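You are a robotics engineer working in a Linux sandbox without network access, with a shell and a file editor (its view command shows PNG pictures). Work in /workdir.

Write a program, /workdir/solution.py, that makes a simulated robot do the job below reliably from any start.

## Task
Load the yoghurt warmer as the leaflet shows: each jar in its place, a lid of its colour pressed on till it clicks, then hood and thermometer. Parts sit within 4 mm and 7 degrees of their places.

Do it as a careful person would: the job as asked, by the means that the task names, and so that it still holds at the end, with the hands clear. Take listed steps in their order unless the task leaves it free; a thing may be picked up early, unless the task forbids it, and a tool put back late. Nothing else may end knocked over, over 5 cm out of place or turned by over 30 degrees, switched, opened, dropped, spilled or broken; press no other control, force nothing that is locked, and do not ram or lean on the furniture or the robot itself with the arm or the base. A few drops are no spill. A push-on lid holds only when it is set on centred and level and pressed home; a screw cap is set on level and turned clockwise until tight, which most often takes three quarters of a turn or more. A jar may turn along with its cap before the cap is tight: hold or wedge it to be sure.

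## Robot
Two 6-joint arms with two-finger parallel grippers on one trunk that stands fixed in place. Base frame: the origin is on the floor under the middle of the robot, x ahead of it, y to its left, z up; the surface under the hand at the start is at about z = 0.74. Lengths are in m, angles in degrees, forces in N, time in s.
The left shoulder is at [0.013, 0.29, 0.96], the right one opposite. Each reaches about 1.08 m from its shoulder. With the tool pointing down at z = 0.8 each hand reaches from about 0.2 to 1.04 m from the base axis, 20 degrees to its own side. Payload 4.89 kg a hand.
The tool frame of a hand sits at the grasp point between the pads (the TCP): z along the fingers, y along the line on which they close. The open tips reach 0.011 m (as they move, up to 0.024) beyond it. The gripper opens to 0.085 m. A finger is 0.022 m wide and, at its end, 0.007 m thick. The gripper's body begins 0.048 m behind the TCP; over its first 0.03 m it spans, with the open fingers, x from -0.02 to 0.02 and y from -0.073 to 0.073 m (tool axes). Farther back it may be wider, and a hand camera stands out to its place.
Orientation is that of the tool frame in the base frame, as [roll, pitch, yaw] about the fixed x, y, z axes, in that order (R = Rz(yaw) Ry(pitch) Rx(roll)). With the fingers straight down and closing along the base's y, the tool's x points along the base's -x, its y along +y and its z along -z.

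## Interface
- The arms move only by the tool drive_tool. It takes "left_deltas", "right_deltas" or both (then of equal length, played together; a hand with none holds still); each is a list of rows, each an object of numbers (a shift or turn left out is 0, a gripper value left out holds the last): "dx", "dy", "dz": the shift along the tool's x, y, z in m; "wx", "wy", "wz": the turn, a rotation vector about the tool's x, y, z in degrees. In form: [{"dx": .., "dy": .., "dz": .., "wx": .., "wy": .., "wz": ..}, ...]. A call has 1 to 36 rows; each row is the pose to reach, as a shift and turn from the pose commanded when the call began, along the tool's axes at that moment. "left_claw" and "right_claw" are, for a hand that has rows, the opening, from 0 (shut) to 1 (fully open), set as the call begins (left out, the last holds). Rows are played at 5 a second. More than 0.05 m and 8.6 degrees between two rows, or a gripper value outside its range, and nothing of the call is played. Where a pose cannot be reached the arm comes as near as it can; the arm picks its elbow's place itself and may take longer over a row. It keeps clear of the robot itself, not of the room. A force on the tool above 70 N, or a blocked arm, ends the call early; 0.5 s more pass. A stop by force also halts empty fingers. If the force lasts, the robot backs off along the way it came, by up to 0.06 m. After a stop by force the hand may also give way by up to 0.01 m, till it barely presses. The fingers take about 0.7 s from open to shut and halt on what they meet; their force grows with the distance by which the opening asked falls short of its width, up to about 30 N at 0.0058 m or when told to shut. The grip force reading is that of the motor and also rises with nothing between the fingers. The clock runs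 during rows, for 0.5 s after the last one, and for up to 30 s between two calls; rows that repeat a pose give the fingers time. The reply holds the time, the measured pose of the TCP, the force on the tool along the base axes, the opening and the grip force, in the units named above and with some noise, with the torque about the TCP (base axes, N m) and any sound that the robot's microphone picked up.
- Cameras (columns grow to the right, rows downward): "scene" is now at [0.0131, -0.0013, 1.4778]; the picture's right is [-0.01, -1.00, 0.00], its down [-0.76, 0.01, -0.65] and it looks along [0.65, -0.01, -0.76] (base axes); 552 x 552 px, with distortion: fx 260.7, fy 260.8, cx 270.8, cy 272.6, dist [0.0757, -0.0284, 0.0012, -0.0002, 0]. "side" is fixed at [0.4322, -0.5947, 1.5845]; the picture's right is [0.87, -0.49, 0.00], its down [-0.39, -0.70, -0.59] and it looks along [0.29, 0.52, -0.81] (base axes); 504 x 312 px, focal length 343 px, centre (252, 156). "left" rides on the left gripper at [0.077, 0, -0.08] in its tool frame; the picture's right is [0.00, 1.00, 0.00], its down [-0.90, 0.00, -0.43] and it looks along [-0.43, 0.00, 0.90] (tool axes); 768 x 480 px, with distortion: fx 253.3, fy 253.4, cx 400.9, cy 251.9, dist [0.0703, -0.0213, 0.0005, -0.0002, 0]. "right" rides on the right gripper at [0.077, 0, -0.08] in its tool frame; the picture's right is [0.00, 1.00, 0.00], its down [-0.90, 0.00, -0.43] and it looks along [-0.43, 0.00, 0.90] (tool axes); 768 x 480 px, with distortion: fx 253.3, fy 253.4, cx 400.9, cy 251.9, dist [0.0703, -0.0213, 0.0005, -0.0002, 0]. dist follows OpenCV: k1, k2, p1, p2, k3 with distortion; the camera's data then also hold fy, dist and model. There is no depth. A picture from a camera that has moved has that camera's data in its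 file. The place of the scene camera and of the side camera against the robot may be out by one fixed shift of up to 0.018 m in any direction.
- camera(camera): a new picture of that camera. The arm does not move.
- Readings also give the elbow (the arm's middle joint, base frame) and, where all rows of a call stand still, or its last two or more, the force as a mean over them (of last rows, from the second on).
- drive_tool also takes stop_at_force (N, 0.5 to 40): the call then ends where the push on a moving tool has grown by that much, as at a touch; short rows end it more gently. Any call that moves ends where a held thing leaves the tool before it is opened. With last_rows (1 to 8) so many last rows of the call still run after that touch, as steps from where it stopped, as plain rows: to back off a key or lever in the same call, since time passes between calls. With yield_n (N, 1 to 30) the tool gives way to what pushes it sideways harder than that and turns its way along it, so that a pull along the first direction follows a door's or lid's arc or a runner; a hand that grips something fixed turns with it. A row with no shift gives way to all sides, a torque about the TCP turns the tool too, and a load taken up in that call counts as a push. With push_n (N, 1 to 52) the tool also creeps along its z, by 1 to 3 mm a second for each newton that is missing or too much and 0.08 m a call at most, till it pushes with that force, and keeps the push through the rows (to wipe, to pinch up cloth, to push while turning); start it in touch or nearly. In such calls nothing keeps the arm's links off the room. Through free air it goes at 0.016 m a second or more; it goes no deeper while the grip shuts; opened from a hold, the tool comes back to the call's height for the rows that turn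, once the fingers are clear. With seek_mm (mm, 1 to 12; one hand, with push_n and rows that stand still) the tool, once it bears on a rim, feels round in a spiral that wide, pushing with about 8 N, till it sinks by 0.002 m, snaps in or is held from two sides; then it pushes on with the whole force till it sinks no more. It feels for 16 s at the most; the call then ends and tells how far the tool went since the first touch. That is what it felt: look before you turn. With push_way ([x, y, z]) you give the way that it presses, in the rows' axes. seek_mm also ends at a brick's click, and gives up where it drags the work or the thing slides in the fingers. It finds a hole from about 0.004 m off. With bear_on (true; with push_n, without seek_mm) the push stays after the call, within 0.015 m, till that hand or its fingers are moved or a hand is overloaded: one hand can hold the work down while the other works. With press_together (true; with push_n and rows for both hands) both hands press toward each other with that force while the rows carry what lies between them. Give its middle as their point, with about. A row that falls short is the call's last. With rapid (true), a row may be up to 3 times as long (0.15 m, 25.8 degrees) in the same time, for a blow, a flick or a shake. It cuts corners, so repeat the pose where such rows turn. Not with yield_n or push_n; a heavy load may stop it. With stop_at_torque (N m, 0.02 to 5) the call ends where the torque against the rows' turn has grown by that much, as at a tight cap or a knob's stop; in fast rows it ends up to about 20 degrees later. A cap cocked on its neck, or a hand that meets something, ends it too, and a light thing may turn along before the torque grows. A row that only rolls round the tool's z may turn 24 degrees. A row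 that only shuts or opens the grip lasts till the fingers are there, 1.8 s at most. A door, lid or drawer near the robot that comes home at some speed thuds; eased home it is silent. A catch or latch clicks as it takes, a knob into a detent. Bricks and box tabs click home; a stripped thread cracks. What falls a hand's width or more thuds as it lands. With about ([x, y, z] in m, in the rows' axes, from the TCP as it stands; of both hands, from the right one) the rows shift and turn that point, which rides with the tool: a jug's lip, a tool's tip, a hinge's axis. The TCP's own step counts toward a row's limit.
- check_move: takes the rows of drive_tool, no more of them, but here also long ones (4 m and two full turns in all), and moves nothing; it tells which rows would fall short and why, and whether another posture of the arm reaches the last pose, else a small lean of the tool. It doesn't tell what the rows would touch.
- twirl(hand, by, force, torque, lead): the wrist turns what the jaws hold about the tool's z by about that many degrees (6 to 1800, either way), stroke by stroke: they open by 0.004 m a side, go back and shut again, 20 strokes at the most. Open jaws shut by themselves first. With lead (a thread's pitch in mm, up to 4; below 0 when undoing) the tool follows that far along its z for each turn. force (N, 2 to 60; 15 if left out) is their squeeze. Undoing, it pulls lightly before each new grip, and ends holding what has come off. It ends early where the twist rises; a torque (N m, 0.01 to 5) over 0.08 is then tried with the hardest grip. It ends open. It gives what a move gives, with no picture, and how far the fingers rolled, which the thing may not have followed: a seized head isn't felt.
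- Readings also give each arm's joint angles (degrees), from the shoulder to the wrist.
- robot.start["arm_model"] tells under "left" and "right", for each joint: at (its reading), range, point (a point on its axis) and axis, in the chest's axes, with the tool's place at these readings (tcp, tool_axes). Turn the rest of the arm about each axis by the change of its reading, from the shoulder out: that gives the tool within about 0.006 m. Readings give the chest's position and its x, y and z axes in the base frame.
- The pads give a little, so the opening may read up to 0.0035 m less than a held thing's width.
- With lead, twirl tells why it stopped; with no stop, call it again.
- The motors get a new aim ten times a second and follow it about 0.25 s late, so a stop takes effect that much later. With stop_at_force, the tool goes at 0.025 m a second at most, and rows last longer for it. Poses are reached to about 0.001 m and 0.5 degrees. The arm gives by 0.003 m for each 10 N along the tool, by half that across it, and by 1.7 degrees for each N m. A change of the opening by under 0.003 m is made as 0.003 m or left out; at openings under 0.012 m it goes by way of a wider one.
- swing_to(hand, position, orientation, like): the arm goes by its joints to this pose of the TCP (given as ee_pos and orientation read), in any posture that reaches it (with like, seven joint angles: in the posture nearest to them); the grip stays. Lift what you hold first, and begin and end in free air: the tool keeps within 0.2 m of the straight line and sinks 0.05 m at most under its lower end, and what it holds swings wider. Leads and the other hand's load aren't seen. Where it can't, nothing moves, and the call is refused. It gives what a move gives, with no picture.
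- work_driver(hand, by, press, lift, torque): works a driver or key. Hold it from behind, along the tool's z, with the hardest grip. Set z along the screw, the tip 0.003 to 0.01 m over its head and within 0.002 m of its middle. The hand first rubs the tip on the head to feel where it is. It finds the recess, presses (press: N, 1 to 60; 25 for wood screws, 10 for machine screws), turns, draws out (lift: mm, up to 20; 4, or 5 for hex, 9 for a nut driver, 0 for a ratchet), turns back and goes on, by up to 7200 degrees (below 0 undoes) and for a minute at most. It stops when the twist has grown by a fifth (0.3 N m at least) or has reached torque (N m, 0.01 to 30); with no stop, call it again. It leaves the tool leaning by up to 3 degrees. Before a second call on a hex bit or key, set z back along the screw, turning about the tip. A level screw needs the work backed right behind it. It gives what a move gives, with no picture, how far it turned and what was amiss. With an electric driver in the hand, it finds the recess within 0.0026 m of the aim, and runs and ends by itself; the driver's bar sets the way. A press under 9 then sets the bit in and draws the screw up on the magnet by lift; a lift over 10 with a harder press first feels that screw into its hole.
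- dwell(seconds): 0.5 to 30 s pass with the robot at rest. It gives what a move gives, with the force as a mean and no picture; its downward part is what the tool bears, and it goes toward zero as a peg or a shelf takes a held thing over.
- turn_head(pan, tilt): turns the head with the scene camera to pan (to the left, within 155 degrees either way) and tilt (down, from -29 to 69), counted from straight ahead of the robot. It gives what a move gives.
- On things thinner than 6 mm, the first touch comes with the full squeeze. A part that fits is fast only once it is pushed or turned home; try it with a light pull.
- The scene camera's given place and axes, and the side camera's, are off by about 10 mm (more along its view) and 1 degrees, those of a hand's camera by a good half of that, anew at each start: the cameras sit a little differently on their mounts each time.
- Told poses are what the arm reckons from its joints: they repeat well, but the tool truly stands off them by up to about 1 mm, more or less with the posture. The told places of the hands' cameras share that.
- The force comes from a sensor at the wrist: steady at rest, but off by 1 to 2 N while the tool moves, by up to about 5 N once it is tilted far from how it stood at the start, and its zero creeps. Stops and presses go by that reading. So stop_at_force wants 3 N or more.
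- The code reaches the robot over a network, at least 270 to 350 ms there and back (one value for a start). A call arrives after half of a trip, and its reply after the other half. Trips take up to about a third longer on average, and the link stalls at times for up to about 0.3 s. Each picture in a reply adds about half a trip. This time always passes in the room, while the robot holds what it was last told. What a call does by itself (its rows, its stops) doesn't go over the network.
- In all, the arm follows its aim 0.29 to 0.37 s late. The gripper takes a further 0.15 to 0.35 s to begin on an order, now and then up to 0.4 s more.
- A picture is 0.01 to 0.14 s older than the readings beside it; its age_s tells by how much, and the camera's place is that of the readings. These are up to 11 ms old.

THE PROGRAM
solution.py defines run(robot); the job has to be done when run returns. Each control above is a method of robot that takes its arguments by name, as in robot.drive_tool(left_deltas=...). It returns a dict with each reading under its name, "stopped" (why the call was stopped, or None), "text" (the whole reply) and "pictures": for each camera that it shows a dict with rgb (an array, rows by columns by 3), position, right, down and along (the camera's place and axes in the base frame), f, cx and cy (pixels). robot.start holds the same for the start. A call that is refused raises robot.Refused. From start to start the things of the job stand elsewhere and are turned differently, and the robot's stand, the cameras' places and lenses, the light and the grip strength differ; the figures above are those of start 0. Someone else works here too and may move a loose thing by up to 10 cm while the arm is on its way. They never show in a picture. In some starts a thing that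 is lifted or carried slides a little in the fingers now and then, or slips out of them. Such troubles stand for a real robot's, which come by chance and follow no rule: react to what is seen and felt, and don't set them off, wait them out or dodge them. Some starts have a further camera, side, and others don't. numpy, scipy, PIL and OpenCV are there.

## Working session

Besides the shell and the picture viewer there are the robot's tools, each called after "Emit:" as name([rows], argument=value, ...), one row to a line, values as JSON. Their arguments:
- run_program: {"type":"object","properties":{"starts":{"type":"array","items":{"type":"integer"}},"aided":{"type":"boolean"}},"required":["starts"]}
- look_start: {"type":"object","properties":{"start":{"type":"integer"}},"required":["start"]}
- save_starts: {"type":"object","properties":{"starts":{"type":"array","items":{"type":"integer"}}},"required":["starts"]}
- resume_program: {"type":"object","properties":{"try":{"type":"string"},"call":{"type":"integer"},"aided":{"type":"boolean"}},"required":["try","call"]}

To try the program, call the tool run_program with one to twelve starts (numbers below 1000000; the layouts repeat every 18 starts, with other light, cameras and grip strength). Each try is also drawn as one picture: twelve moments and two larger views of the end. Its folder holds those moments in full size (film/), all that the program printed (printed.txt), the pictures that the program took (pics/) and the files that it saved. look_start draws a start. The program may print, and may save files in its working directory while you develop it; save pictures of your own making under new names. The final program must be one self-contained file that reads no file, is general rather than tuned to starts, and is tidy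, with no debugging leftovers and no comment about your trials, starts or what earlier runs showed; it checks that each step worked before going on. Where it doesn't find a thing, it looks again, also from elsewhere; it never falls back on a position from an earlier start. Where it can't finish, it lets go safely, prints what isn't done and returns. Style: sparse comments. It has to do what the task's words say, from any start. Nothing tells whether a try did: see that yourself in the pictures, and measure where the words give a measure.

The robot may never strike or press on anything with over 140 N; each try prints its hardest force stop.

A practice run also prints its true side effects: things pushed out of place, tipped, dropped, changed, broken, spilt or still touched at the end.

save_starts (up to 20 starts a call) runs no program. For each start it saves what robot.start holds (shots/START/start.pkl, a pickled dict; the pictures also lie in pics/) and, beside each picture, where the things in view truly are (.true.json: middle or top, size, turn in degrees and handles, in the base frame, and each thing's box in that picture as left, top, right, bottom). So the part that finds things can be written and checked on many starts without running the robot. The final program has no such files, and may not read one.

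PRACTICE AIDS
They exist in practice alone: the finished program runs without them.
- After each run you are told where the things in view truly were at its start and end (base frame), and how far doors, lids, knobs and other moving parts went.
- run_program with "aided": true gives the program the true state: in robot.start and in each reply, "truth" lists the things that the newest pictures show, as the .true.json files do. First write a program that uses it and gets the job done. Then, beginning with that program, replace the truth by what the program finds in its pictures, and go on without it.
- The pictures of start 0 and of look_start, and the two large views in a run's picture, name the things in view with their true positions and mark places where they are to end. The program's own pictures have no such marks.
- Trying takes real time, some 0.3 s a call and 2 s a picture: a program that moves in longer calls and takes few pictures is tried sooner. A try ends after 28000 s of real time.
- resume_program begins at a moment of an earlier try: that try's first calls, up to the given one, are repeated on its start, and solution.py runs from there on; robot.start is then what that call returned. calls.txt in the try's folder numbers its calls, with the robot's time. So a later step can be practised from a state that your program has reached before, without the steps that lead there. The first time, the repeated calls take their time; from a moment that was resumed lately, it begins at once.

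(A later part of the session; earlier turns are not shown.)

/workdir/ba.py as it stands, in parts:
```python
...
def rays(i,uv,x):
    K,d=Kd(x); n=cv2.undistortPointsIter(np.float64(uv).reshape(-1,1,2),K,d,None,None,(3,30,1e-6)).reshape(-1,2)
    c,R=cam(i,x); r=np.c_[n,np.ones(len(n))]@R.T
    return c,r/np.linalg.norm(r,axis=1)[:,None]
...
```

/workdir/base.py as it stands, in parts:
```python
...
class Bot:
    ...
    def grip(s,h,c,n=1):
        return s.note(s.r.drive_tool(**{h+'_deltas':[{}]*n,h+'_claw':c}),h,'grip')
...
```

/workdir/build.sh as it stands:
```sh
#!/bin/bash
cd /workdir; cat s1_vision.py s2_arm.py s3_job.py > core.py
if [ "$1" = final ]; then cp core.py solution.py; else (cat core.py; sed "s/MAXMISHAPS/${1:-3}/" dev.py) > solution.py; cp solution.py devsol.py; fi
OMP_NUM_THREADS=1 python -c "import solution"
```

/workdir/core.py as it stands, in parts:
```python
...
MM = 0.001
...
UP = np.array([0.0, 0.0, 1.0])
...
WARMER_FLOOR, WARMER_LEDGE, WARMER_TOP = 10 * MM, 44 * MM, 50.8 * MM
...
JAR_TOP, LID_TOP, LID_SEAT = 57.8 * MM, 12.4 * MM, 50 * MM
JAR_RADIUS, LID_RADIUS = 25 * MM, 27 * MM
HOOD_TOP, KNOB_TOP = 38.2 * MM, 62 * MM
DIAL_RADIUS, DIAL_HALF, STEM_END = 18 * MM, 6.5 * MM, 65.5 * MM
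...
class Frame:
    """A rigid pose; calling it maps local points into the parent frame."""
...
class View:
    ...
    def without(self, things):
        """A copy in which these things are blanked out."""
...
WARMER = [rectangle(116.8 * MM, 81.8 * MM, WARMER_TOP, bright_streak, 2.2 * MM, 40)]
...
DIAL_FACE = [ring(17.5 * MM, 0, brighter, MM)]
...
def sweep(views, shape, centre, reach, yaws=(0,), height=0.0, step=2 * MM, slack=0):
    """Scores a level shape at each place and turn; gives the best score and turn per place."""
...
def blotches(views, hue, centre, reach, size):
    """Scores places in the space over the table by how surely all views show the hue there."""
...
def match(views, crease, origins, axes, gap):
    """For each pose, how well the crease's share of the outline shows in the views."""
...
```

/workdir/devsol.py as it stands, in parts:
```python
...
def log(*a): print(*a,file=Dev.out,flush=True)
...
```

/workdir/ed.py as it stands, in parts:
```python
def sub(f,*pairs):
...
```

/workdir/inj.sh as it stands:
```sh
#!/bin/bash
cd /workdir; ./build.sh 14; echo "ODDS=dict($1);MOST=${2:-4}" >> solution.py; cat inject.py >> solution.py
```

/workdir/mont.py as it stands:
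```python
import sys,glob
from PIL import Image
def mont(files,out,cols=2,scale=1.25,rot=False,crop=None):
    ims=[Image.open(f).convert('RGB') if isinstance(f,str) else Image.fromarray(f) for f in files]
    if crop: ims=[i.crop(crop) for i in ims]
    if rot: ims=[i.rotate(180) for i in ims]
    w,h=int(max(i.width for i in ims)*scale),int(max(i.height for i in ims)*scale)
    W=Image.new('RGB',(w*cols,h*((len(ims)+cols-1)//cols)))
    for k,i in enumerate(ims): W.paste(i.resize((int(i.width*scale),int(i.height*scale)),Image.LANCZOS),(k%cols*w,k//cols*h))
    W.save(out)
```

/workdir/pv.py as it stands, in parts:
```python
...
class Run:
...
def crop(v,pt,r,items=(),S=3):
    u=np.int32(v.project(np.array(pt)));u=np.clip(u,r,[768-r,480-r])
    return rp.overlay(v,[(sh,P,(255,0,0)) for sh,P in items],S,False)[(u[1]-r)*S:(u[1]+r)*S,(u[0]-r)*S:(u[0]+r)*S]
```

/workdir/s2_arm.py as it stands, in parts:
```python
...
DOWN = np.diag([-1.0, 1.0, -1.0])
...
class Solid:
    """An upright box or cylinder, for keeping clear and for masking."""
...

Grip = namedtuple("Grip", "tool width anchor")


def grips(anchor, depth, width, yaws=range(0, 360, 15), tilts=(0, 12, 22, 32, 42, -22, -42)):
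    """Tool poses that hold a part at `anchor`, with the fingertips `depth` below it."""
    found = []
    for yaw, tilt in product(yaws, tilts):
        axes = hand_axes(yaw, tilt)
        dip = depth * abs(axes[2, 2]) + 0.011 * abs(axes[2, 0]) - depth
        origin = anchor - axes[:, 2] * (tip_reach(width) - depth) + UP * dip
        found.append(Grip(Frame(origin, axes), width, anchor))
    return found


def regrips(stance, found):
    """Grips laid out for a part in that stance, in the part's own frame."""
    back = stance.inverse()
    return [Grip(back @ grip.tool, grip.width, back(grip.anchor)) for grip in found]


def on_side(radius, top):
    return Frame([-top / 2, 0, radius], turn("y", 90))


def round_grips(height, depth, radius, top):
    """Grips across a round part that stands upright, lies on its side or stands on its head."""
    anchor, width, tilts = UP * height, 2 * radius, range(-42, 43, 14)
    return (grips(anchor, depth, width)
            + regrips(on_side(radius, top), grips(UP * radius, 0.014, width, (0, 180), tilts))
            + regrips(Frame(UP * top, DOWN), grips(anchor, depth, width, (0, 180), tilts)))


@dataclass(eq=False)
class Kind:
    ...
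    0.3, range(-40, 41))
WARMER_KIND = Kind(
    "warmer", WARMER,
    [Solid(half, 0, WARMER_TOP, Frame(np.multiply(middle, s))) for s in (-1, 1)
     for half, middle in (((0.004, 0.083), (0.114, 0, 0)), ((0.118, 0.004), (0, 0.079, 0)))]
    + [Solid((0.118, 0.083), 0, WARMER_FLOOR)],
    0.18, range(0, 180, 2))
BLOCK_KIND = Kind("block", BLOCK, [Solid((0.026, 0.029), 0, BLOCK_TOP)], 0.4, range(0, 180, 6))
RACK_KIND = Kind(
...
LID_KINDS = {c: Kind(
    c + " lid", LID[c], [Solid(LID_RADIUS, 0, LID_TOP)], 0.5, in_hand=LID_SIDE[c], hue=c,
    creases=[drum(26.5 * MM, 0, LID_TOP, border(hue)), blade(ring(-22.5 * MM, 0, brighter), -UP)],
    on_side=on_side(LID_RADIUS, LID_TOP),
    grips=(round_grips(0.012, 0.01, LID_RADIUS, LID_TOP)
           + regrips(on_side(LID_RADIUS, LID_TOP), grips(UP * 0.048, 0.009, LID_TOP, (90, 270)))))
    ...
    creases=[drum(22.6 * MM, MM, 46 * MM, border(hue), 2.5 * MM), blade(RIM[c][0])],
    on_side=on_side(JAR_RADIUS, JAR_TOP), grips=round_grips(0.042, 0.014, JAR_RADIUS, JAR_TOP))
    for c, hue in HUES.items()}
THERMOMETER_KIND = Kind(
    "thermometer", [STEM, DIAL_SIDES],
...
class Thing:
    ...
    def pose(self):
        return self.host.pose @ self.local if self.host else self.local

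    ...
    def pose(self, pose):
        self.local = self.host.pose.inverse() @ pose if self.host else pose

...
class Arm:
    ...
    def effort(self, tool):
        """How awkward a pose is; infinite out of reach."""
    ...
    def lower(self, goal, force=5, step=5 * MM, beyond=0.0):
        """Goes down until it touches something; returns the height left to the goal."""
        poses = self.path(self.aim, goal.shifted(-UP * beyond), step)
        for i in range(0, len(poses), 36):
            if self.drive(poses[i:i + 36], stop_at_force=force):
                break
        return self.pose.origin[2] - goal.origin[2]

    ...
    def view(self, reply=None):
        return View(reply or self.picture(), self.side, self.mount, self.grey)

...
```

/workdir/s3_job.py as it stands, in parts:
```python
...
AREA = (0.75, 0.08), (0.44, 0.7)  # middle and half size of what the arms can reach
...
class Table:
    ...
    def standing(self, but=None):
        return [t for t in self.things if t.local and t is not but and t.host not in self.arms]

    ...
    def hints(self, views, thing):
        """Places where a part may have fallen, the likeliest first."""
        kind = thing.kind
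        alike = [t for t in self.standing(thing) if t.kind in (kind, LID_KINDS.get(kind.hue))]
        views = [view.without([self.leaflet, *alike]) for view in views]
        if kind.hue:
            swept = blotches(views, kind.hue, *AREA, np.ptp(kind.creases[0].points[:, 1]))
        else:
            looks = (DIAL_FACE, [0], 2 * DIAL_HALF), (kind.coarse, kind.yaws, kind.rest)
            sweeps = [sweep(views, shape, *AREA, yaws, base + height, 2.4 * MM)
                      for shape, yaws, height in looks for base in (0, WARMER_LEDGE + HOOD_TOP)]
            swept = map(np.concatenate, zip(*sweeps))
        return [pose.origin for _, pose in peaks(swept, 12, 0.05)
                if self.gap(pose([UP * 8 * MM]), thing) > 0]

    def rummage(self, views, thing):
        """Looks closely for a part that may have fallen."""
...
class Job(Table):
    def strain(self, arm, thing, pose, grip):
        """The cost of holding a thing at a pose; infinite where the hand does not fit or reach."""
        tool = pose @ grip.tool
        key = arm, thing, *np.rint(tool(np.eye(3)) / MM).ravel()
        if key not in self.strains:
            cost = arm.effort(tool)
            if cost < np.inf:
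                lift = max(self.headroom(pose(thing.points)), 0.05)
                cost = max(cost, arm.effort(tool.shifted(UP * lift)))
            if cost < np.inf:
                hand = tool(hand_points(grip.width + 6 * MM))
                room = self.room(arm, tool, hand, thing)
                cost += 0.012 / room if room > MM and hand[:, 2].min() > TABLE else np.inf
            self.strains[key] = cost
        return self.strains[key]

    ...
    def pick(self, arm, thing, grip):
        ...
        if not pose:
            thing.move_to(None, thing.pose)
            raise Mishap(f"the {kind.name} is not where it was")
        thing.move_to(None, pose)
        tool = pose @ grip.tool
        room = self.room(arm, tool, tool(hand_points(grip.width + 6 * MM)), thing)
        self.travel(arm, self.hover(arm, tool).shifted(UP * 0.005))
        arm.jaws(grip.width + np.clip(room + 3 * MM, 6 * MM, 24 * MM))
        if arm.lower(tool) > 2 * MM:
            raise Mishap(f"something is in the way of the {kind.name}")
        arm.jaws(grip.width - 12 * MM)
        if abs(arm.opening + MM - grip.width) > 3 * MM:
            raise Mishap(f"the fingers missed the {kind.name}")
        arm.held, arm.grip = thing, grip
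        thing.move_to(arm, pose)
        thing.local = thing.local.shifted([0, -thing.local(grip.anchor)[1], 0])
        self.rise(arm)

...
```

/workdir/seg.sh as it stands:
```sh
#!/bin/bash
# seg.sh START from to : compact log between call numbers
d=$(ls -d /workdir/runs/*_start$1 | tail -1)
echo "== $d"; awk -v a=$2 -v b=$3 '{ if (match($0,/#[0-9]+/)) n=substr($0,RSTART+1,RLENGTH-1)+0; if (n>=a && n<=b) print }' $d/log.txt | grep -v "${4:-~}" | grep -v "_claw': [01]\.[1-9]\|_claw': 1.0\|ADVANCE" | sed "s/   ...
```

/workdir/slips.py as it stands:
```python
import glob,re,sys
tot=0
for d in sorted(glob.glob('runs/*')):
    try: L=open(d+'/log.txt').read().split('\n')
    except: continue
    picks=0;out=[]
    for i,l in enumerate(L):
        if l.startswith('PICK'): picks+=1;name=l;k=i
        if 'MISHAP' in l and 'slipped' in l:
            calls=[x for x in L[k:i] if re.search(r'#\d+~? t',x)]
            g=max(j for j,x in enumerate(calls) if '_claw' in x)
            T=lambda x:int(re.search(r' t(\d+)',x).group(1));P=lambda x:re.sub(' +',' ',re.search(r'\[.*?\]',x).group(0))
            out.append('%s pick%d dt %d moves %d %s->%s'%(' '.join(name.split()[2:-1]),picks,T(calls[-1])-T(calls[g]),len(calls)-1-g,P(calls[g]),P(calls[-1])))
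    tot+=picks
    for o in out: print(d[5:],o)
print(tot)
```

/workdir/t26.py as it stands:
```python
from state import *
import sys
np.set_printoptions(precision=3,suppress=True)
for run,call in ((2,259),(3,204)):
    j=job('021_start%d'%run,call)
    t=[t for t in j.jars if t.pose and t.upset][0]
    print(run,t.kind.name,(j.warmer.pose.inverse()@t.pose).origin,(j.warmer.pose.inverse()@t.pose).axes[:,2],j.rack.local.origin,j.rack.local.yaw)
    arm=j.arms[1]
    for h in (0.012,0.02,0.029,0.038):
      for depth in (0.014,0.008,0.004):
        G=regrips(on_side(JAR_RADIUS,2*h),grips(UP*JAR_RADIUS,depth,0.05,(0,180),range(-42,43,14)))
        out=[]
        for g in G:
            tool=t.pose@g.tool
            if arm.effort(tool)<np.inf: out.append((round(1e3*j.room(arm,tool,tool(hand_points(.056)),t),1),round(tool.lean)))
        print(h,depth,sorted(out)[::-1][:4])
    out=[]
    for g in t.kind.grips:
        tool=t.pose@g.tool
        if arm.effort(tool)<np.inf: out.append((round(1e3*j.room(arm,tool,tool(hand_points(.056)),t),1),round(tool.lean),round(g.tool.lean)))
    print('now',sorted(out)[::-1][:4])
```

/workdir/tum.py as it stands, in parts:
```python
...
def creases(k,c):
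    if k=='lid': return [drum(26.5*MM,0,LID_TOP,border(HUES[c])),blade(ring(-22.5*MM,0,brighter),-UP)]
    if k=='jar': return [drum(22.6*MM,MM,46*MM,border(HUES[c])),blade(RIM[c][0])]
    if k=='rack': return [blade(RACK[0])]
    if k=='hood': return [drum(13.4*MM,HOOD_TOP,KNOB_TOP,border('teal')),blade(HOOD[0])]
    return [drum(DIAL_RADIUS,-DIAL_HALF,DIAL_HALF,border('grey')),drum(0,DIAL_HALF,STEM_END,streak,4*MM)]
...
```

View /workdir/v/a.png

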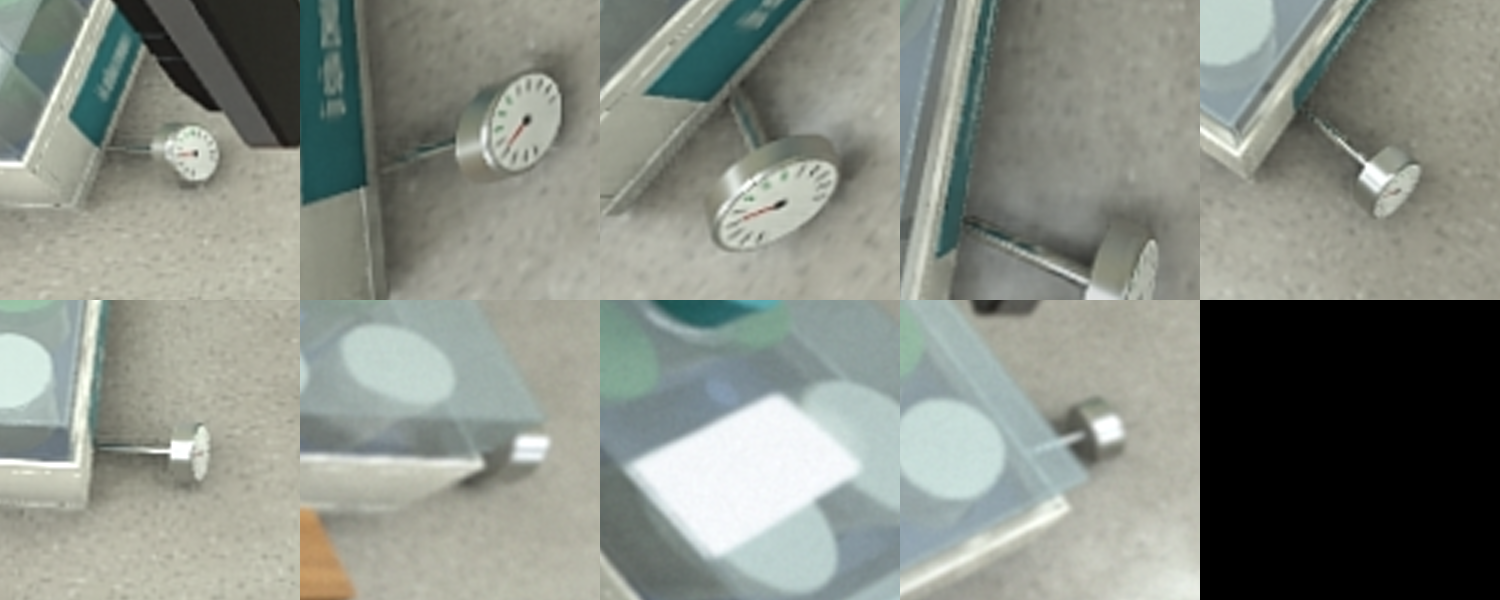

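```bash
cd /workdir && cat ed.py && cat > e5.py <<'E'
from ed import sub
sub('s3_job.py',('        alike = [t for t in self.standing(thing) if t.kind in','            swept = map(np.concatenate, zip(*sweeps))\n'),
'''        if kind.hue:
            alike = [t for t in self.standing(thing) if t.kind in (kind, LID_KINDS.get(kind.hue))]
            views = [view.without([self.leaflet, *alike]) for view in views]
            swept = blotches(views, kind.hue, *AREA, np.ptp(kind.creases[0].points[:, 1]))
        else:
            levels = (([view.without(self.standing(thing)) for view in views], AREA, 0),
                      (views, (self.warmer.pose.xy, 0.07), WARMER_LEDGE + HOOD_TOP))
            looks = (DIAL_FACE, [0], 2 * DIAL_HALF), (kind.coarse, kind.yaws, kind.rest)
            sweeps = [sweep(some, shape, *area, yaws, base + height, 2.4 * MM)
                      for (some, area, base), (shape, yaws, height) in product(levels, looks)]
''')
E
python e5.py; sed -n '/def hints/,/def rummage/p' s3_job.py
```

```text
def sub(f,*pairs):
    s=open(f).read()
    for a,b in zip(pairs[::2],pairs[1::2]):
        if isinstance(a,tuple):
            i=s.index(a[0]);j=s.index(a[1],i) if a[1] else len(s);s=s[:i]+b+s[j:]
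        else:
            assert s.count(a)==1,(s.count(a),a);s=s.replace(a,b)
    open(f,'w').write(s)
    def hints(self, views, thing):
        """Places where a part may have fallen, the likeliest first."""
        kind = thing.kind
        if kind.hue:
            alike = [t for t in self.standing(thing) if t.kind in (kind, LID_KINDS.get(kind.hue))]
            views = [view.without([self.leaflet, *alike]) for view in views]
            swept = blotches(views, kind.hue, *AREA, np.ptp(kind.creases[0].points[:, 1]))
        else:
            levels = (([view.without(self.standing(thing)) for view in views], AREA, 0),
                      (views, (self.warmer.pose.xy, 0.07), WARMER_LEDGE + HOOD_TOP))
            looks = (DIAL_FACE, [0], 2 * DIAL_HALF), (kind.coarse, kind.yaws, kind.rest)
            sweeps = [sweep(some, shape, *area, yaws, base + height, 2.4 * MM)
                      for (some, area, base), (shape, yaws, height) in product(levels, looks)]
            swept = map(np.concatenate, zip(*sweeps))
        return [pose.origin for _, pose in peaks(swept, 12, 0.05)
                if self.gap(pose([UP * 8 * MM]), thing) > 0]

    def rummage(self, views, thing):
```

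```bash
cd /workdir && cat > e5.py <<'E'
from ed import sub
sub('s2_arm.py',('WARMER_KIND = Kind(','BLOCK_KIND ='),
'''WARMER_KIND = Kind(
    "warmer", WARMER,
    [Solid((0.118, 0.083), 0, WARMER_FLOOR)] + walls(0.118, 0.083, 0.008, WARMER_LEDGE)
    + walls(0.118, 0.083, 0.004, WARMER_TOP),
    0.18, range(0, 180, 2))
''',
'''

Grip = namedtuple(''','''

def walls(a, b, thickness, top):
    t = thickness / 2
    return [Solid(half, 0, top, Frame(np.multiply(middle, s))) for s in (-1, 1)
            for half, middle in (((t, b), (a - t, 0, 0)), ((a, t), (0, b - t, 0)))]


Grip = namedtuple(''',
('def round_grips','@dataclass'),
'''def side_grips(height, depth, radius):
    return regrips(on_side(radius, 2 * height),
                   grips(UP * radius, depth, 2 * radius, (0, 180), range(-42, 43, 14)))


def round_grips(height, depth, radius, top):
    """Grips across a round part that stands upright, lies on its side or stands on its head."""
    on_head = grips(UP * height, depth, 2 * radius, (0, 180), range(-42, 43, 14))
    return (grips(UP * height, depth, 2 * radius) + side_grips(top / 2, 0.014, radius)
            + regrips(Frame(UP * top, DOWN), on_head))


''',
'''    on_side=on_side(JAR_RADIUS, JAR_TOP), grips=round_grips(0.042, 0.014, JAR_RADIUS, JAR_TOP))
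''','''    on_side=on_side(JAR_RADIUS, JAR_TOP),
    grips=round_grips(0.042, 0.014, JAR_RADIUS, JAR_TOP) + side_grips(0.04, 0.006, JAR_RADIUS))
''')
sub('s3_job.py','        if arm.lower(tool) > 2 * MM:\n','        if all(arm.lower(tool, force) > 2 * MM for force in (5, 8)):\n')
E
python e5.py; ./build.sh 6;  sed -i 's/for h in (0.012,0.02,0.029,0.038)/for h in (0.02,0.029,0.04)/; s/(0.014,0.008,0.004)/(0.01,0.006)/' t26.py; OMP_NUM_THREADS=1 python t26.py 2>&1 | sed 's/np.float64//g' | tail -40
```

```text
2 white jar [0.071 0.02  0.026] [0.119 0.74  0.662] [ 0.    -0.001  0.01 ] 179.67735164930892
0.02 0.01 [((0.2), 13), ((0.0), 41), ((0.0), 27), ((0.0), 1)]
0.02 0.006 [((0.7), 1), ((0.4), 13), ((0.2), 27), ((0.0), 41)]
0.029 0.01 [((0.3), 27), ((0.0), 41), ((0.0), 13), ((0.0), 1)]
0.029 0.006 [((1.1), 13), ((1.0), 1), ((0.7), 27), ((0.2), 41)]
0.04 0.01 [((2.2), 1), ((1.4), 13), ((0.6), 27), ((0.0), 55)]
0.04 0.006 [((3.8), 13), ((2.8), 1), ((1.7), 27), ((0.2), 41)]
now [((3.8), 13, 62), ((2.8), 1, 48), ((1.7), 27, 76), ((0.9), 12, 42)]
3 green jar [-0.097  0.038  0.032] [ 0.899 -0.005  0.439] [-0.002 -0.     0.01 ] 0.15617537567081868
0.02 0.01 [((1.2), 16), ((1.2), 16), ((1.2), 2), ((1.2), 2)]
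0.02 0.006 [((2.2), 16), ((2.2), 16), ((2.2), 2), ((2.2), 2)]
0.029 0.01 [((2.2), 16), ((2.2), 16), ((2.2), 2), ((2.2), 2)]
0.029 0.006 [((2.3), 16), ((2.3), 16), ((2.2), 12), ((2.2), 12)]
0.04 0.01 [((2.4), 2), ((2.4), 2), ((2.3), 12), ((2.3), 12)]
0.04 0.006 [((4.9), 2), ((4.9), 2), ((3.9), 16), ((3.9), 16)]
now [((4.9), 2, 62), ((4.9), 2, 62), ((3.9), 16, 48), ((3.9), 16, 48)]
```

```bash
cd /workdir && cat > e5.py <<'E'
from ed import sub
sub('s2_arm.py','"tool width anchor")','"tool width anchor depth")','Grip(Frame(origin, axes), width, anchor)','Grip(Frame(origin, axes), width, anchor, depth)',
'[Grip(back @ grip.tool, grip.width, back(grip.anchor)) for grip in found]','[grip._replace(tool=back @ grip.tool, anchor=back(grip.anchor)) for grip in found]')
sub('s3_job.py','''            cost = arm.effort(tool)
            if cost < np.inf:
                lift''','''            cost = arm.effort(tool)
            if cost < np.inf:
                lift''','            self.strains[key] = cost\n','            self.strains[key] = cost + 0.3 * (grip.depth < 8 * MM)\n')
E
python e5.py; ./inj.sh "rack=0,jar=0,lid=.9,hood=0,thermometer=.5" 4
```

```text
(no output)
```

Emit:
run_program(starts=[4,5,6,7], aided=true)

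```text
start 4: the program ran to its end; ended at 1870 s after 786 calls; force stops 0; side effects: none; picture: runs/022_start4/film.png
truly, at the start (base frame, m): yoghurt warmer middle [0.798, 0.217, 0.765], turned 97.0 degrees; jar rack middle [0.812, 0.522, 0.769], turned 76.0 degrees; plain yoghurt jar middle [0.874, -0.087, 0.769], turned 111.0 degrees; plain yoghurt jar middle [0.563, 0.134, 0.769], turned 148.0 degrees; pandan yoghurt jar middle [0.95, -0.188, 0.769], turned 99.0 degrees; pandan yoghurt jar middle [0.65, 0.114, 0.769], turned -51.0 degrees; taro yoghurt jar middle [0.647, -0.142, 0.769], turned -120.0 degrees; taro yoghurt jar middle [0.765, -0.231, 0.769], turned -32.0 degrees; warmer hood middle [0.607, 0.456, 0.771], turned -90.0 degrees; dial thermometer middle [0.559, 0.257, 0.758], turned -5.0 degrees; jar lid middle [0.557, -0.08, 0.746], turned -60.0 degrees; jar lid middle [0.661, 0.025, 0.746], turned 162.0 degrees; jar lid middle [0.862, 0.036, 0.746], turned 168.0 degrees; jar lid middle [0.595, -0.275, 0.746], turned 11.0 degrees; jar lid middle [0.562, 0.02, 0.746], turned -86.0 degrees; jar lid middle [0.759, 0.005, 0.746], turned -165.0 degrees
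truly, at the end (base frame, m): yoghurt warmer middle [0.798, 0.217, 0.765], turned 97.0 degrees; jar rack middle [0.798, 0.217, 0.779], turned 97.0 degrees; plain yoghurt jar middle [0.771, 0.143, 0.779], turned 132.0 degrees; plain yoghurt jar middle [0.844, 0.15, 0.779], turned 155.0 degrees; pandan yoghurt jar middle [0.762, 0.213, 0.779], turned 91.0 degrees; pandan yoghurt jar middle [0.836, 0.222, 0.779], turned -44.0 degrees; taro yoghurt jar middle [0.827, 0.292, 0.779], turned -128.0 degrees; taro yoghurt jar middle [0.754, 0.283, 0.779], turned -25.0 degrees; warmer hood middle [0.798, 0.217, 0.815], turned -83.0 degrees; dial thermometer middle [0.798, 0.217, 0.824], turned -72.0 degrees; jar lid middle [0.844, 0.15, 0.805], turned -53.0 degrees; jar lid middle [0.771, 0.143, 0.805], turned -153.0 degrees; jar lid middle [0.762, 0.213, 0.805], turned -156.0 degrees; jar lid middle [0.836, 0.222, 0.805], turned -61.0 degrees; jar lid middle [0.827, 0.292, 0.805], turned -79.0 degrees; jar lid middle [0.754, 0.283, 0.805], turned -144.0 degrees
Setback: the white lid slipped out of the fingers.
Setback: the green lid slipped out of the fingers.
Setback: the green lid is not where it was.
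Setback: the purple lid slipped out of the fingers.
Setback: the thermometer slipped out of the fingers.
The warmer is loaded.

start 5: the program ran to its end; ended at 1232 s after 454 calls; force stops 0; side effects: none; picture: runs/022_start5/film.png
truly, at the start (base frame, m): yoghurt warmer middle [0.761, 0.115, 0.765], turned -93.0 degrees; jar rack middle [0.807, 0.415, 0.769], turned -105.0 degrees; plain yoghurt jar middle [0.576, -0.205, 0.769], turned -1.0 degrees; plain yoghurt jar middle [0.657, -0.08, 0.769], turned -48.0 degrees; pandan yoghurt jar middle [0.971, -0.258, 0.769], turned -124.0 degrees; pandan yoghurt jar middle [0.889, -0.075, 0.769], turned 115.0 degrees; taro yoghurt jar middle [0.994, -0.103, 0.769], turned 23.0 degrees; taro yoghurt jar middle [0.776, -0.351, 0.769], turned 105.0 degrees; warmer hood middle [0.609, 0.441, 0.771], turned -92.0 degrees; dial thermometer middle [0.567, 0.065, 0.758], turned 91.0 degrees; jar lid middle [0.532, -0.004, 0.746], turned 104.0 degrees; jar lid middle [0.611, -0.331, 0.746], turned 10.0 degrees; jar lid middle [0.555, -0.099, 0.746], turned 54.0 degrees; jar lid middle [0.812, -0.164, 0.746], turned -160.0 degrees; jar lid middle [0.622, 0.001, 0.746], turned 96.0 degrees; jar lid middle [0.714, -0.202, 0.746], turned 71.0 degrees
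truly, at the end (base frame, m): yoghurt warmer middle [0.761, 0.116, 0.765], turned -93.0 degrees; jar rack middle [0.761, 0.116, 0.779], turned -93.0 degrees; plain yoghurt jar middle [0.802, 0.186, 0.779], turned -4.0 degrees; plain yoghurt jar middle [0.728, 0.189, 0.779], turned -66.0 degrees; pandan yoghurt jar middle [0.724, 0.119, 0.779], turned -127.0 degrees; pandan yoghurt jar middle [0.798, 0.115, 0.779], turned 98.0 degrees; taro yoghurt jar middle [0.721, 0.048, 0.779], turned 51.0 degrees; taro yoghurt jar middle [0.793, 0.044, 0.779], turned 132.0 degrees; warmer hood middle [0.609, 0.441, 0.771], turned -92.0 degrees; dial thermometer middle [0.567, 0.065, 0.758], turned 91.0 degrees; jar lid middle [0.532, -0.004, 0.746], turned 104.0 degrees; jar lid middle [0.611, -0.331, 0.746], turned 10.0 degrees; jar lid middle [0.555, -0.099, 0.746], turned 54.0 degrees; jar lid middle [0.812, -0.164, 0.746], turned -160.0 degrees; jar lid middle [0.622, 0.001, 0.746], turned 96.0 degrees; jar lid middle [0.832, 0.077, 0.793], turned 167.0 degrees
Setback: the purple lid slipped out of the fingers.
Setback: no hand can take the purple lid.
Setback: no hand can take the purple lid.
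Setback: no hand can take the purple lid.
Setback: no hand can take the purple lid.
Setback: no hand can take the purple lid.
Not fitted: hood, white lid, green lid, purple lid, white lid, green lid, purple lid, thermometer.

start 6: the program ran to its end; ended at 1568 s after 593 calls; force stops 0; side effects: none; picture: runs/022_start6/film.png
truly, at the start (base frame, m): yoghurt warmer middle [0.838, 0.126, 0.765], turned -4.0 degrees; jar rack middle [1.04, 0.402, 0.769], turned -4.0 degrees; plain yoghurt jar middle [1.078, -0.259, 0.769], turned 166.0 degrees; plain yoghurt jar middle [0.774, -0.03, 0.769], turned -108.0 degrees; pandan yoghurt jar middle [0.674, -0.293, 0.769], turned 71.0 degrees; pandan yoghurt jar middle [0.915, -0.147, 0.769], turned -64.0 degrees; taro yoghurt jar middle [0.982, -0.307, 0.769], turned -146.0 degrees; taro yoghurt jar middle [0.795, -0.157, 0.769], turned -111.0 degrees; warmer hood middle [0.722, 0.345, 0.771], turned -90.0 degrees; dial thermometer middle [0.896, -0.029, 0.758], turned -126.0 degrees; jar lid middle [0.692, -0.206, 0.746], turned 23.0 degrees; jar lid middle [0.833, -0.25, 0.746], turned -99.0 degrees; jar lid middle [0.693, -0.404, 0.746], turned 142.0 degrees; jar lid middle [0.835, -0.421, 0.746], turned 44.0 degrees; jar lid middle [0.674, -0.112, 0.746], turned -171.0 degrees; jar lid middle [0.682, -0.028, 0.746], turned -150.0 degrees
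truly, at the end (base frame, m): yoghurt warmer middle [0.838, 0.126, 0.765], turned -4.0 degrees; jar rack middle [0.838, 0.126, 0.779], turned -4.0 degrees; plain yoghurt jar middle [0.765, 0.095, 0.779], turned 176.0 degrees; plain yoghurt jar middle [0.77, 0.167, 0.779], turned -128.0 degrees; pandan yoghurt jar middle [0.841, 0.162, 0.779], turned 37.0 degrees; pandan yoghurt jar middle [0.836, 0.089, 0.779], turned -23.0 degrees; taro yoghurt jar middle [0.908, 0.084, 0.779], turned -135.0 degrees; taro yoghurt jar middle [0.913, 0.158, 0.779], turned -116.0 degrees; warmer hood middle [0.722, 0.345, 0.771], turned -90.0 degrees; dial thermometer middle [0.896, -0.029, 0.758], turned -126.0 degrees; jar lid middle [0.81, 0.166, 0.799], turned 91.0 degrees; jar lid middle [0.833, -0.25, 0.746], turned -99.0 degrees; jar lid middle [0.693, -0.404, 0.746], turned 142.0 degrees; jar lid middle [0.835, -0.421, 0.746], turned 44.0 degrees; jar lid middle [0.908, 0.084, 0.805], turned 149.0 degrees; jar lid middle [0.913, 0.158, 0.805], turned -124.0 degrees
Setback: the purple lid slipped out of the fingers.
Setback: the white lid slipped out of the fingers.
Setback: no hand can take the white lid.
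Setback: no hand can take the white lid.
Setback: no hand can take the white lid.
Setback: no hand can take the white lid.
Setback: no hand can take the white lid.
Not fitted: hood, white lid, green lid, white lid, green lid, thermometer.

start 7: the program ran to its end; ended at 2921 s after 1283 calls; force stops 0; side effects: none; picture: runs/022_start7/film.png
truly, at the start (base frame, m): yoghurt warmer middle [0.68, 0.092, 0.765], turned -82.0 degrees; jar rack middle [0.696, 0.352, 0.769], turned -90.0 degrees; plain yoghurt jar middle [0.732, -0.323, 0.769], turned 61.0 degrees; plain yoghurt jar middle [0.734, -0.209, 0.769], turned -78.0 degrees; pandan yoghurt jar middle [0.645, -0.378, 0.769], turned -66.0 degrees; pandan yoghurt jar middle [0.718, -0.089, 0.769], turned 178.0 degrees; taro yoghurt jar middle [0.6, -0.102, 0.769], turned 175.0 degrees; taro yoghurt jar middle [0.631, -0.173, 0.769], turned 96.0 degrees; warmer hood middle [0.506, 0.391, 0.771], turned -93.0 degrees; dial thermometer middle [0.498, 0.227, 0.758], turned 70.0 degrees; jar lid middle [0.507, 0.019, 0.746], turned 19.0 degrees; jar lid middle [0.575, -0.251, 0.746], turned -89.0 degrees; jar lid middle [0.504, -0.355, 0.746], turned 168.0 degrees; jar lid middle [0.47, -0.267, 0.746], turned -106.0 degrees; jar lid middle [0.52, -0.091, 0.746], turned -87.0 degrees; jar lid middle [0.504, -0.173, 0.746], turned 164.0 degrees
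truly, at the end (base frame, m): yoghurt warmer middle [0.68, 0.093, 0.765], turned -82.0 degrees; jar rack middle [0.681, 0.094, 0.779], turned -81.0 degrees; plain yoghurt jar middle [0.633, 0.16, 0.779], turned 132.0 degrees; plain yoghurt jar middle [0.707, 0.171, 0.779], turned -55.0 degrees; pandan yoghurt jar middle [0.718, 0.1, 0.779], turned -39.0 degrees; pandan yoghurt jar middle [0.645, 0.089, 0.779], turned -174.0 degrees; taro yoghurt jar middle [0.656, 0.018, 0.779], turned -162.0 degrees; taro yoghurt jar middle [0.73, 0.028, 0.779], turned 134.0 degrees; warmer hood middle [0.681, 0.092, 0.815], turned -82.0 degrees; dial thermometer middle [0.68, 0.093, 0.824], turned 72.0 degrees; jar lid middle [0.633, 0.16, 0.805], turned -3.0 degrees; jar lid middle [0.707, 0.171, 0.805], turned -64.0 degrees; jar lid middle [0.645, 0.089, 0.805], turned -169.0 degrees; jar lid middle [0.718, 0.1, 0.805], turned -54.0 degrees; jar lid middle [0.73, 0.028, 0.805], turned 35.0 degrees; jar lid middle [0.656, 0.018, 0.805], turned 178.0 degrees
Setback: the rack does not sit in its place.
Setback: the white jar slipped out of the fingers.
Setback: the purple lid slipped out of the fingers.
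Setback: the purple lid slipped out of the fingers.
Setback: the purple lid is not where it was.
Setback: the purple lid is not where it was.
Setback: the green lid slipped out of the fingers.
Setback: the green lid is not where it was.
Setback: the green lid is not where it was.
Setback: the white lid slipped out of the fingers.
The warmer is loaded.
```

```bash
cd /workdir && cat > ev.sh <<'E'
#!/bin/bash
d=$(ls -d /workdir/runs/*_start$1 | tail -1); echo "== $d"
awk '{ if (match($0,/#[0-9]+/)) n=substr($0,RSTART+1,RLENGTH-1)+0; print n, $0 }' $d/log.txt | sed -n "/${2:-MISHAP}/,\$p" | grep -E "INJECT|MISHAP|examine |PICK|SET_DOWN" | sed 's/  */ /g; s/ cpu.*//; s/ [a-z ]* at \[.*//; s/ out of the fingers//' | cut -c1-150 | head -${3:-60}
E
chmod +x ev.sh; ./ev.sh 4; ./ev.sh 7 INJECT; ./ev.sh 5 INJECT 6; ./ev.sh 6 INJECT 18
```

```text
== /workdir/runs/022_start4
166 MISHAP the white lid slipped
210 examine 0.59 [707.9 8. 740. ] y0.0
221 examine 0.59 [556.5 -79.9 740. ] y0.0
221 PICK left white lid grip(w54 lean0)
241 PICK left green lid grip(w54 lean0)
250 INJECT green lid
252 MISHAP the green lid slipped
296 examine 0.60 [707.7 7.7 740. ] y0.0
309 examine 0.65 [861. 36.5 740. ] y0.0
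319 examine 0.77 [798.7 67.8 752.4] y180.0 tilt180
319 PICK right green lid grip(w54 lean42)
329 examine 0.77 [798.7 68. 752.4] y90.0 tilt180
335 SET_DOWN right [ 636.2 -130. 767. ] y180.0 tilt90
342 PICK right green lid grip(w54 lean42)
353 examine 0.83 [ 598.5 -135. 752.4] y-0.0 tilt180
353 MISHAP the green lid is not where it was
394 examine 0.59 [707.9 7.5 740. ] y0.0
407 examine 0.65 [861.1 36.5 740. ] y0.0
418 examine 0.85 [ 598.4 -134.9 752.4] y180.0 tilt180
418 PICK right green lid grip(w54 lean42)
428 examine 0.85 [ 598.4 -134.9 752.4] y180.0 tilt180
433 SET_DOWN right [ 623.8 -160. 767. ] y-0.0 tilt90
440 PICK right green lid grip(w54 lean42)
451 examine 0.71 [ 622.2 -159.2 767. ] y0.1 tilt90
456 SET_DOWN right [ 630. -130. 740.] y15.0
463 PICK left green lid grip(w54 lean0)
483 PICK left purple lid grip(w54 lean0)
492 INJECT purple lid
494 MISHAP the purple lid slipped
540 examine 0.60 [707.9 7.7 740. ] y0.0
553 examine 0.65 [861.3 36.3 740. ] y0.0
563 examine 0.63 [760.5 4.2 740. ] y0.0
573 examine 0.64 [603.5 49.5 740. ] y0.0
573 PICK left purple lid grip(w54 lean0)
592 PICK left white lid grip(w54 lean0)
612 PICK left purple lid grip(w54 lean0)
632 PICK left green lid grip(w54 lean0)
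652 PICK left hood grip(w28 lean0)
670 PICK left thermometer grip(w15 lean0)
679 SET_DOWN left [570. 110. 758.] y135.0
686 PICK left thermometer grip(w36 lean45)
697 INJECT thermometer
699 MISHAP the thermometer slipped
745 examine 0.62 [630.7 166.8 758. ] y154.2
745 PICK right thermometer grip(w15 lean0)
755 SET_DOWN right [630. 80. 758.] y135.0
762 PICK right thermometer grip(w36 lean45)
== /workdir/runs/022_start7
272 INJECT purple lid
274 MISHAP the purple lid slipped
318 examine 0.82 [ 676.1 -116.8 752.4] y180.0 tilt180
328 examine 0.63 [ 502.8 -172.8 740. ] y0.0
328 PICK right purple lid grip(w54 lean42)
338 examine 0.82 [ 676.2 -116.8 752.4] y180.0 tilt180
343 SET_DOWN right [ 683.8 -130. 767. ] y-0.0 tilt90
347 MISHAP the purple lid slipped
391 examine 0.63 [ 503.2 -172.6 740. ] y0.0
401 examine 0.70 [ 686.5 -134. 767. ] y4.8 tilt90
401 PICK right purple lid grip(w54 lean90)
411 examine 0.70 [ 686.7 -134.4 767. ] y10.6 tilt90
416 SET_DOWN right [ 623.8 -160.5 767. ] y4.8 tilt90
423 PICK right purple lid grip(w54 lean42)
434 examine 0.81 [ 667.4 -156.6 752.4] y-175.2 tilt180
434 MISHAP the purple lid is not where it was
476 examine 0.82 [ 667.4 -156.6 752.4] y180.0 tilt180
486 examine 0.63 [ 502.8 -172.7 740. ] y0.0
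486 PICK right purple lid grip(w54 lean42)
496 examine 0.82 [ 667.4 -156.5 752.4] y180.0 tilt180
501 SET_DOWN right [ 593.8 -130. 767. ] y-0.0 tilt90
508 PICK right purple lid grip(w54 lean32)
519 examine 0.80 [ 626.9 -120.2 752.4] y180.0 tilt180
519 MISHAP the purple lid is not where it was
561 examine 0.81 [ 626.9 -120.1 752.4] y180.0 tilt180
571 examine 0.63 [ 503.3 -172.7 740. ] y0.0
571 PICK right purple lid grip(w54 lean42)
581 examine 0.81 [ 626.9 -120.1 752.4] y150.0 tilt180
586 SET_DOWN right [ 593.8 -130. 767. ] y-0.0 tilt90
593 PICK right purple lid grip(w54 lean32)
604 examine 0.70 [ 593.2 -134.2 767. ] y-1.8 tilt90
609 SET_DOWN right [ 630. -130. 740.] y15.0
616 PICK right purple lid grip(w54 lean0)
636 PICK right green lid grip(w54 lean0)
645 INJECT green lid
647 MISHAP the green lid slipped
691 examine 0.62 [ 516.1 -174.2 761.4] y-18.2 tilt159
701 examine 0.66 [ 503.2 -355. 740. ] y0.0
711 examine 0.00 None
722 examine 0.00 None
733 examine 0.00 None
743 examine 0.00 None
753 examine 0.00 None
753 PICK right green lid grip(w54 lean62)
763 examine 0.62 [ 516. -174.1 761.1] y-21.3 tilt159
763 MISHAP the green lid is not where it was
805 examine 0.66 [ 503.2 -355.3 740. ] y0.0
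815 examine 0.62 [ 516.1 -174.2 761.1] y-20.2 tilt160
826 examine 0.00 None
837 examine 0.00 None
848 examine 0.00 None
859 examine 0.00 None
869 examine 0.00 None
869 PICK right green lid grip(w54 lean42)
879 examine 0.62 [ 515.9 -174.3 761.3] y-22.0 tilt159
884 SET_DOWN right [ 575.8 -132.1 767. ] y159.8 tilt90
891 PICK right green lid grip(w54 lean42)
902 examine 0.83 [ 606. -132.2 752.4] y-20.2 tilt180
902 MISHAP the green lid is not where it was
944 examine 0.83 [ 606. -132.3 752.4] y180.0 tilt180
== /workdir/runs/022_start5
168 INJECT purple lid
170 MISHAP the purple lid slipped
215 examine 0.64 [622.1 1.8 740. ] y0.0
227 examine 0.81 [828.4 77.8 798.3] y176.5 tilt139
227 MISHAP no hand can take the purple lid
271 examine 0.64 [622.4 1.5 740. ] y0.0
== /workdir/runs/022_start6
185 INJECT purple lid
187 MISHAP the purple lid slipped
236 examine 0.64 [681.3 -28. 740. ] y0.0
246 examine 0.64 [767.9 -11.2 740. ] y0.0
246 PICK left purple lid grip(w54 lean0)
266 PICK left purple lid grip(w54 lean12)
286 PICK left white lid grip(w54 lean0)
296 INJECT white lid
298 MISHAP the white lid slipped
347 examine 0.59 [ 832.5 -249.7 740. ] y0.0
358 examine 0.64 [804.2 168.2 801.4] y161.8 tilt104
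358 MISHAP no hand can take the white lid
405 examine 0.60 [ 832.8 -249.2 740. ] y0.0
416 examine 0.64 [804.2 168.4 801.6] y160.7 tilt103
416 MISHAP no hand can take the white lid
463 examine 0.60 [ 832.6 -249.4 740. ] y0.0
474 examine 0.63 [804.2 167.6 801.4] y161.6 tilt104
474 MISHAP no hand can take the white lid
```

```bash
cd /workdir && cat > t28.py <<'E'
from pv import *
T=[]
for d,last,p in (('022_start5',227,[.832,.077,.793]),('022_start6',358,[.81,.166,.799])):
    r=Run(d)
    for n in [n for n in r.pics if n<=last][-5:][:4]: T.append(crop(r.view(n),p,90,S=2))
mont(T,'v/a.png',cols=4,scale=1,rot=True)
E
OMP_NUM_THREADS=1 python t28.py; ./seg.sh 4 330 342 '~peaks' | cut -c1-110; OMP_NUM_THREADS=1 python slips.py | cut -c1-160 | tail -32
```

```text
== /workdir/runs/022_start4
 #330~ t793 l [419.2 619. 329.4] F [-1. -0.6 0.4] w84.7 
 #331~ t798 r [797.5 61.6 111.7] F [-0.3 -0.4 1.6] w85.1 
 #333 t805 r [797.9 61.4 24.4] F [ 0.3 -0.1 1.2] w61.2  
 #335~ t810 r [797.5 62. 116.9] F [-0.1 0.2 1. ] w52.8 
SET_DOWN right [ 636.2 -130. 767. ] y180.0 tilt90
 #336~ t814 r [ 648.3 -130. 125.6] F [-1.5 0. -0.1] w52.8 
 #337 pic right
 load s0.00/0.00 [ 0. -0. 0.] [0. 0. 0.] err [-0.3 0. 1. ] yaw 0.0 tilt 90
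 #338~ t816 r [ 648.3 -129.9 125.6] F [-1.9 -0.1 -0.4] w52.8 
 #339 t825 r [ 648.1 -129.8 35.4] F [-2.3 0.1 -0.4] w52.8  
 #340 t826 r [ 648.4 -129.6 34.4] F [-3.3 0. 1.1] w52.8  touch
 #342~ t830 r [ 648.1 -129.8 113.4] F [-1.7 0.1 -0.9] w59.6 
PLAN_RELAY green lid [24]
PICK right green lid grip(w54 lean42)
012_start12 rack grip(w15 lean0) pick1 dt 1 moves 1 [859.5 542.9 49.8]->[859.9 542.6 106. ]
012_start12 white jar grip(w50 lean12) pick7 dt 6 moves 2 [927. -96.8 52.2]->[809.8 -10.4 141.7]
012_start9 green jar grip(w50 lean0) pick5 dt 3 moves 1 [ 494. -395.1 49.4]->[ 494.1 -394.8 135.6]
012_start9 white jar grip(w50 lean0) pick7 dt 2 moves 1 [ 783.5 -130.7 49. ]->[ 783.9 -130.7 136.5]
013_start10 rack grip(w15 lean0) pick1 dt 17 moves 5 [864.7 522.5 49.9]->[858.6 343.6 131.8]
013_start16 white jar grip(w50 lean32) pick7 dt 2 moves 1 [1025.4 -129.7 52. ]->[1025.7 -129.6 98.7]
013_start16 hood grip(w28 lean0) pick17 dt 3 moves 1 [612.5 456.1 65.3]->[612.4 456. 155.3]
016_start38 green lid grip(w54 lean0) pick13 dt 5 moves 2 [ 585.5 -372.6 22.9]->[ 630. -204.5 115.9]
016_start39 green lid grip(w54 lean0) pick12 dt 5 moves 2 [548.1 -60.7 22.5]->[678. 165. 114.3]
021_start0 purple jar grip(w50 lean0) pick4 dt 0 moves 0 [802.8 -92.4 136.2]->[802.8 -92.4 136.2]
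021_start0 purple jar grip(w50 lean0) pick7 dt 2 moves 1 [ 541.8 -160.4 48.1]->[ 541.8 -160.4 100. ]
021_start0 hood grip(w28 lean0) pick19 dt 0 moves 0 [625.6 190.3 158.1]->[625.6 190.3 158.1]
021_start0 thermometer grip(w36 lean45) pick21 dt 0 moves 0 [ 673.6 -114.2 170.3]->[ 673.6 -114.2 170.3]
021_start1 purple jar grip(w50 lean0) pick7 dt 0 moves 0 [583.2 167.4 137.8]->[583.2 167.4 137.8]
021_start1 thermometer grip(w15 lean0) pick18 dt 0 moves 0 [444.3 13.5 173.1]->[444.3 13.5 173.1]
021_start2 green jar grip(w50 lean0) pick2 dt 0 moves 0 [757.9 141.6 135.7]->[757.9 141.6 135.7]
021_start2 white jar grip(w50 lean0) pick6 dt 0 moves 0 [763.9 162.1 136.3]->[763.9 162.1 136.3]
021_start3 rack grip(w15 lean0) pick1 dt 0 moves 0 [773.4 330.3 131.4]->[773.4 330.3 131.4]
021_start3 green jar grip(w50 lean0) pick4 dt 0 moves 0 [785.3 246.4 137.9]->[785.3 246.4 137.9]
022_start4 white lid grip(w54 lean0) pick8 dt 0 moves 0 [781.6 89.6 110.1]->[781.6 89.6 110.1]
022_start4 green lid grip(w54 lean0) pick10 dt 0 moves 0 [835.7 142.8 116.3]->[835.7 142.8 116.3]
022_start4 purple lid grip(w54 lean0) pick16 dt 0 moves 0 [669. 114.3 114.9]->[669. 114.3 114.9]
022_start4 thermometer grip(w36 lean45) pick23 dt 0 moves 0 [701.1 159.9 176.9]->[701.1 159.9 176.9]
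022_start5 purple lid grip(w54 lean0) pick8 dt 0 moves 0 [791.4 44.4 109.8]->[791.4 44.4 109.8]
022_start6 purple lid grip(w54 lean0) pick9 dt 0 moves 0 [841.2 66.3 110.2]->[841.2 66.3 110.2]
022_start6 white lid grip(w54 lean0) pick12 dt 0 moves 0 [770.7 166.7 114.7]->[770.7 166.7 114.7]
022_start7 white jar grip(w50 lean0) pick8 dt 2 moves 1 [ 730.7 -322.6 49.1]->[ 731. -322.8 99.3]
022_start7 purple lid grip(w54 lean0) pick10 dt 0 moves 0 [744.6 33. 110.2]->[744.6 33. 110.2]
022_start7 purple lid grip(w54 lean42) pick11 dt 14 moves 4 [ 683.3 -116.6 24.2]->[ 672.4 -130.1 62.6]
022_start7 green lid grip(w54 lean0) pick19 dt 0 moves 0 [ 569.7 -132.6 115.7]->[ 569.7 -132.6 115.7]
022_start7 white lid grip(w54 lean0) pick26 dt 0 moves 0 [727.7 187.2 114.4]->[727.7 187.2 114.4]
603
```

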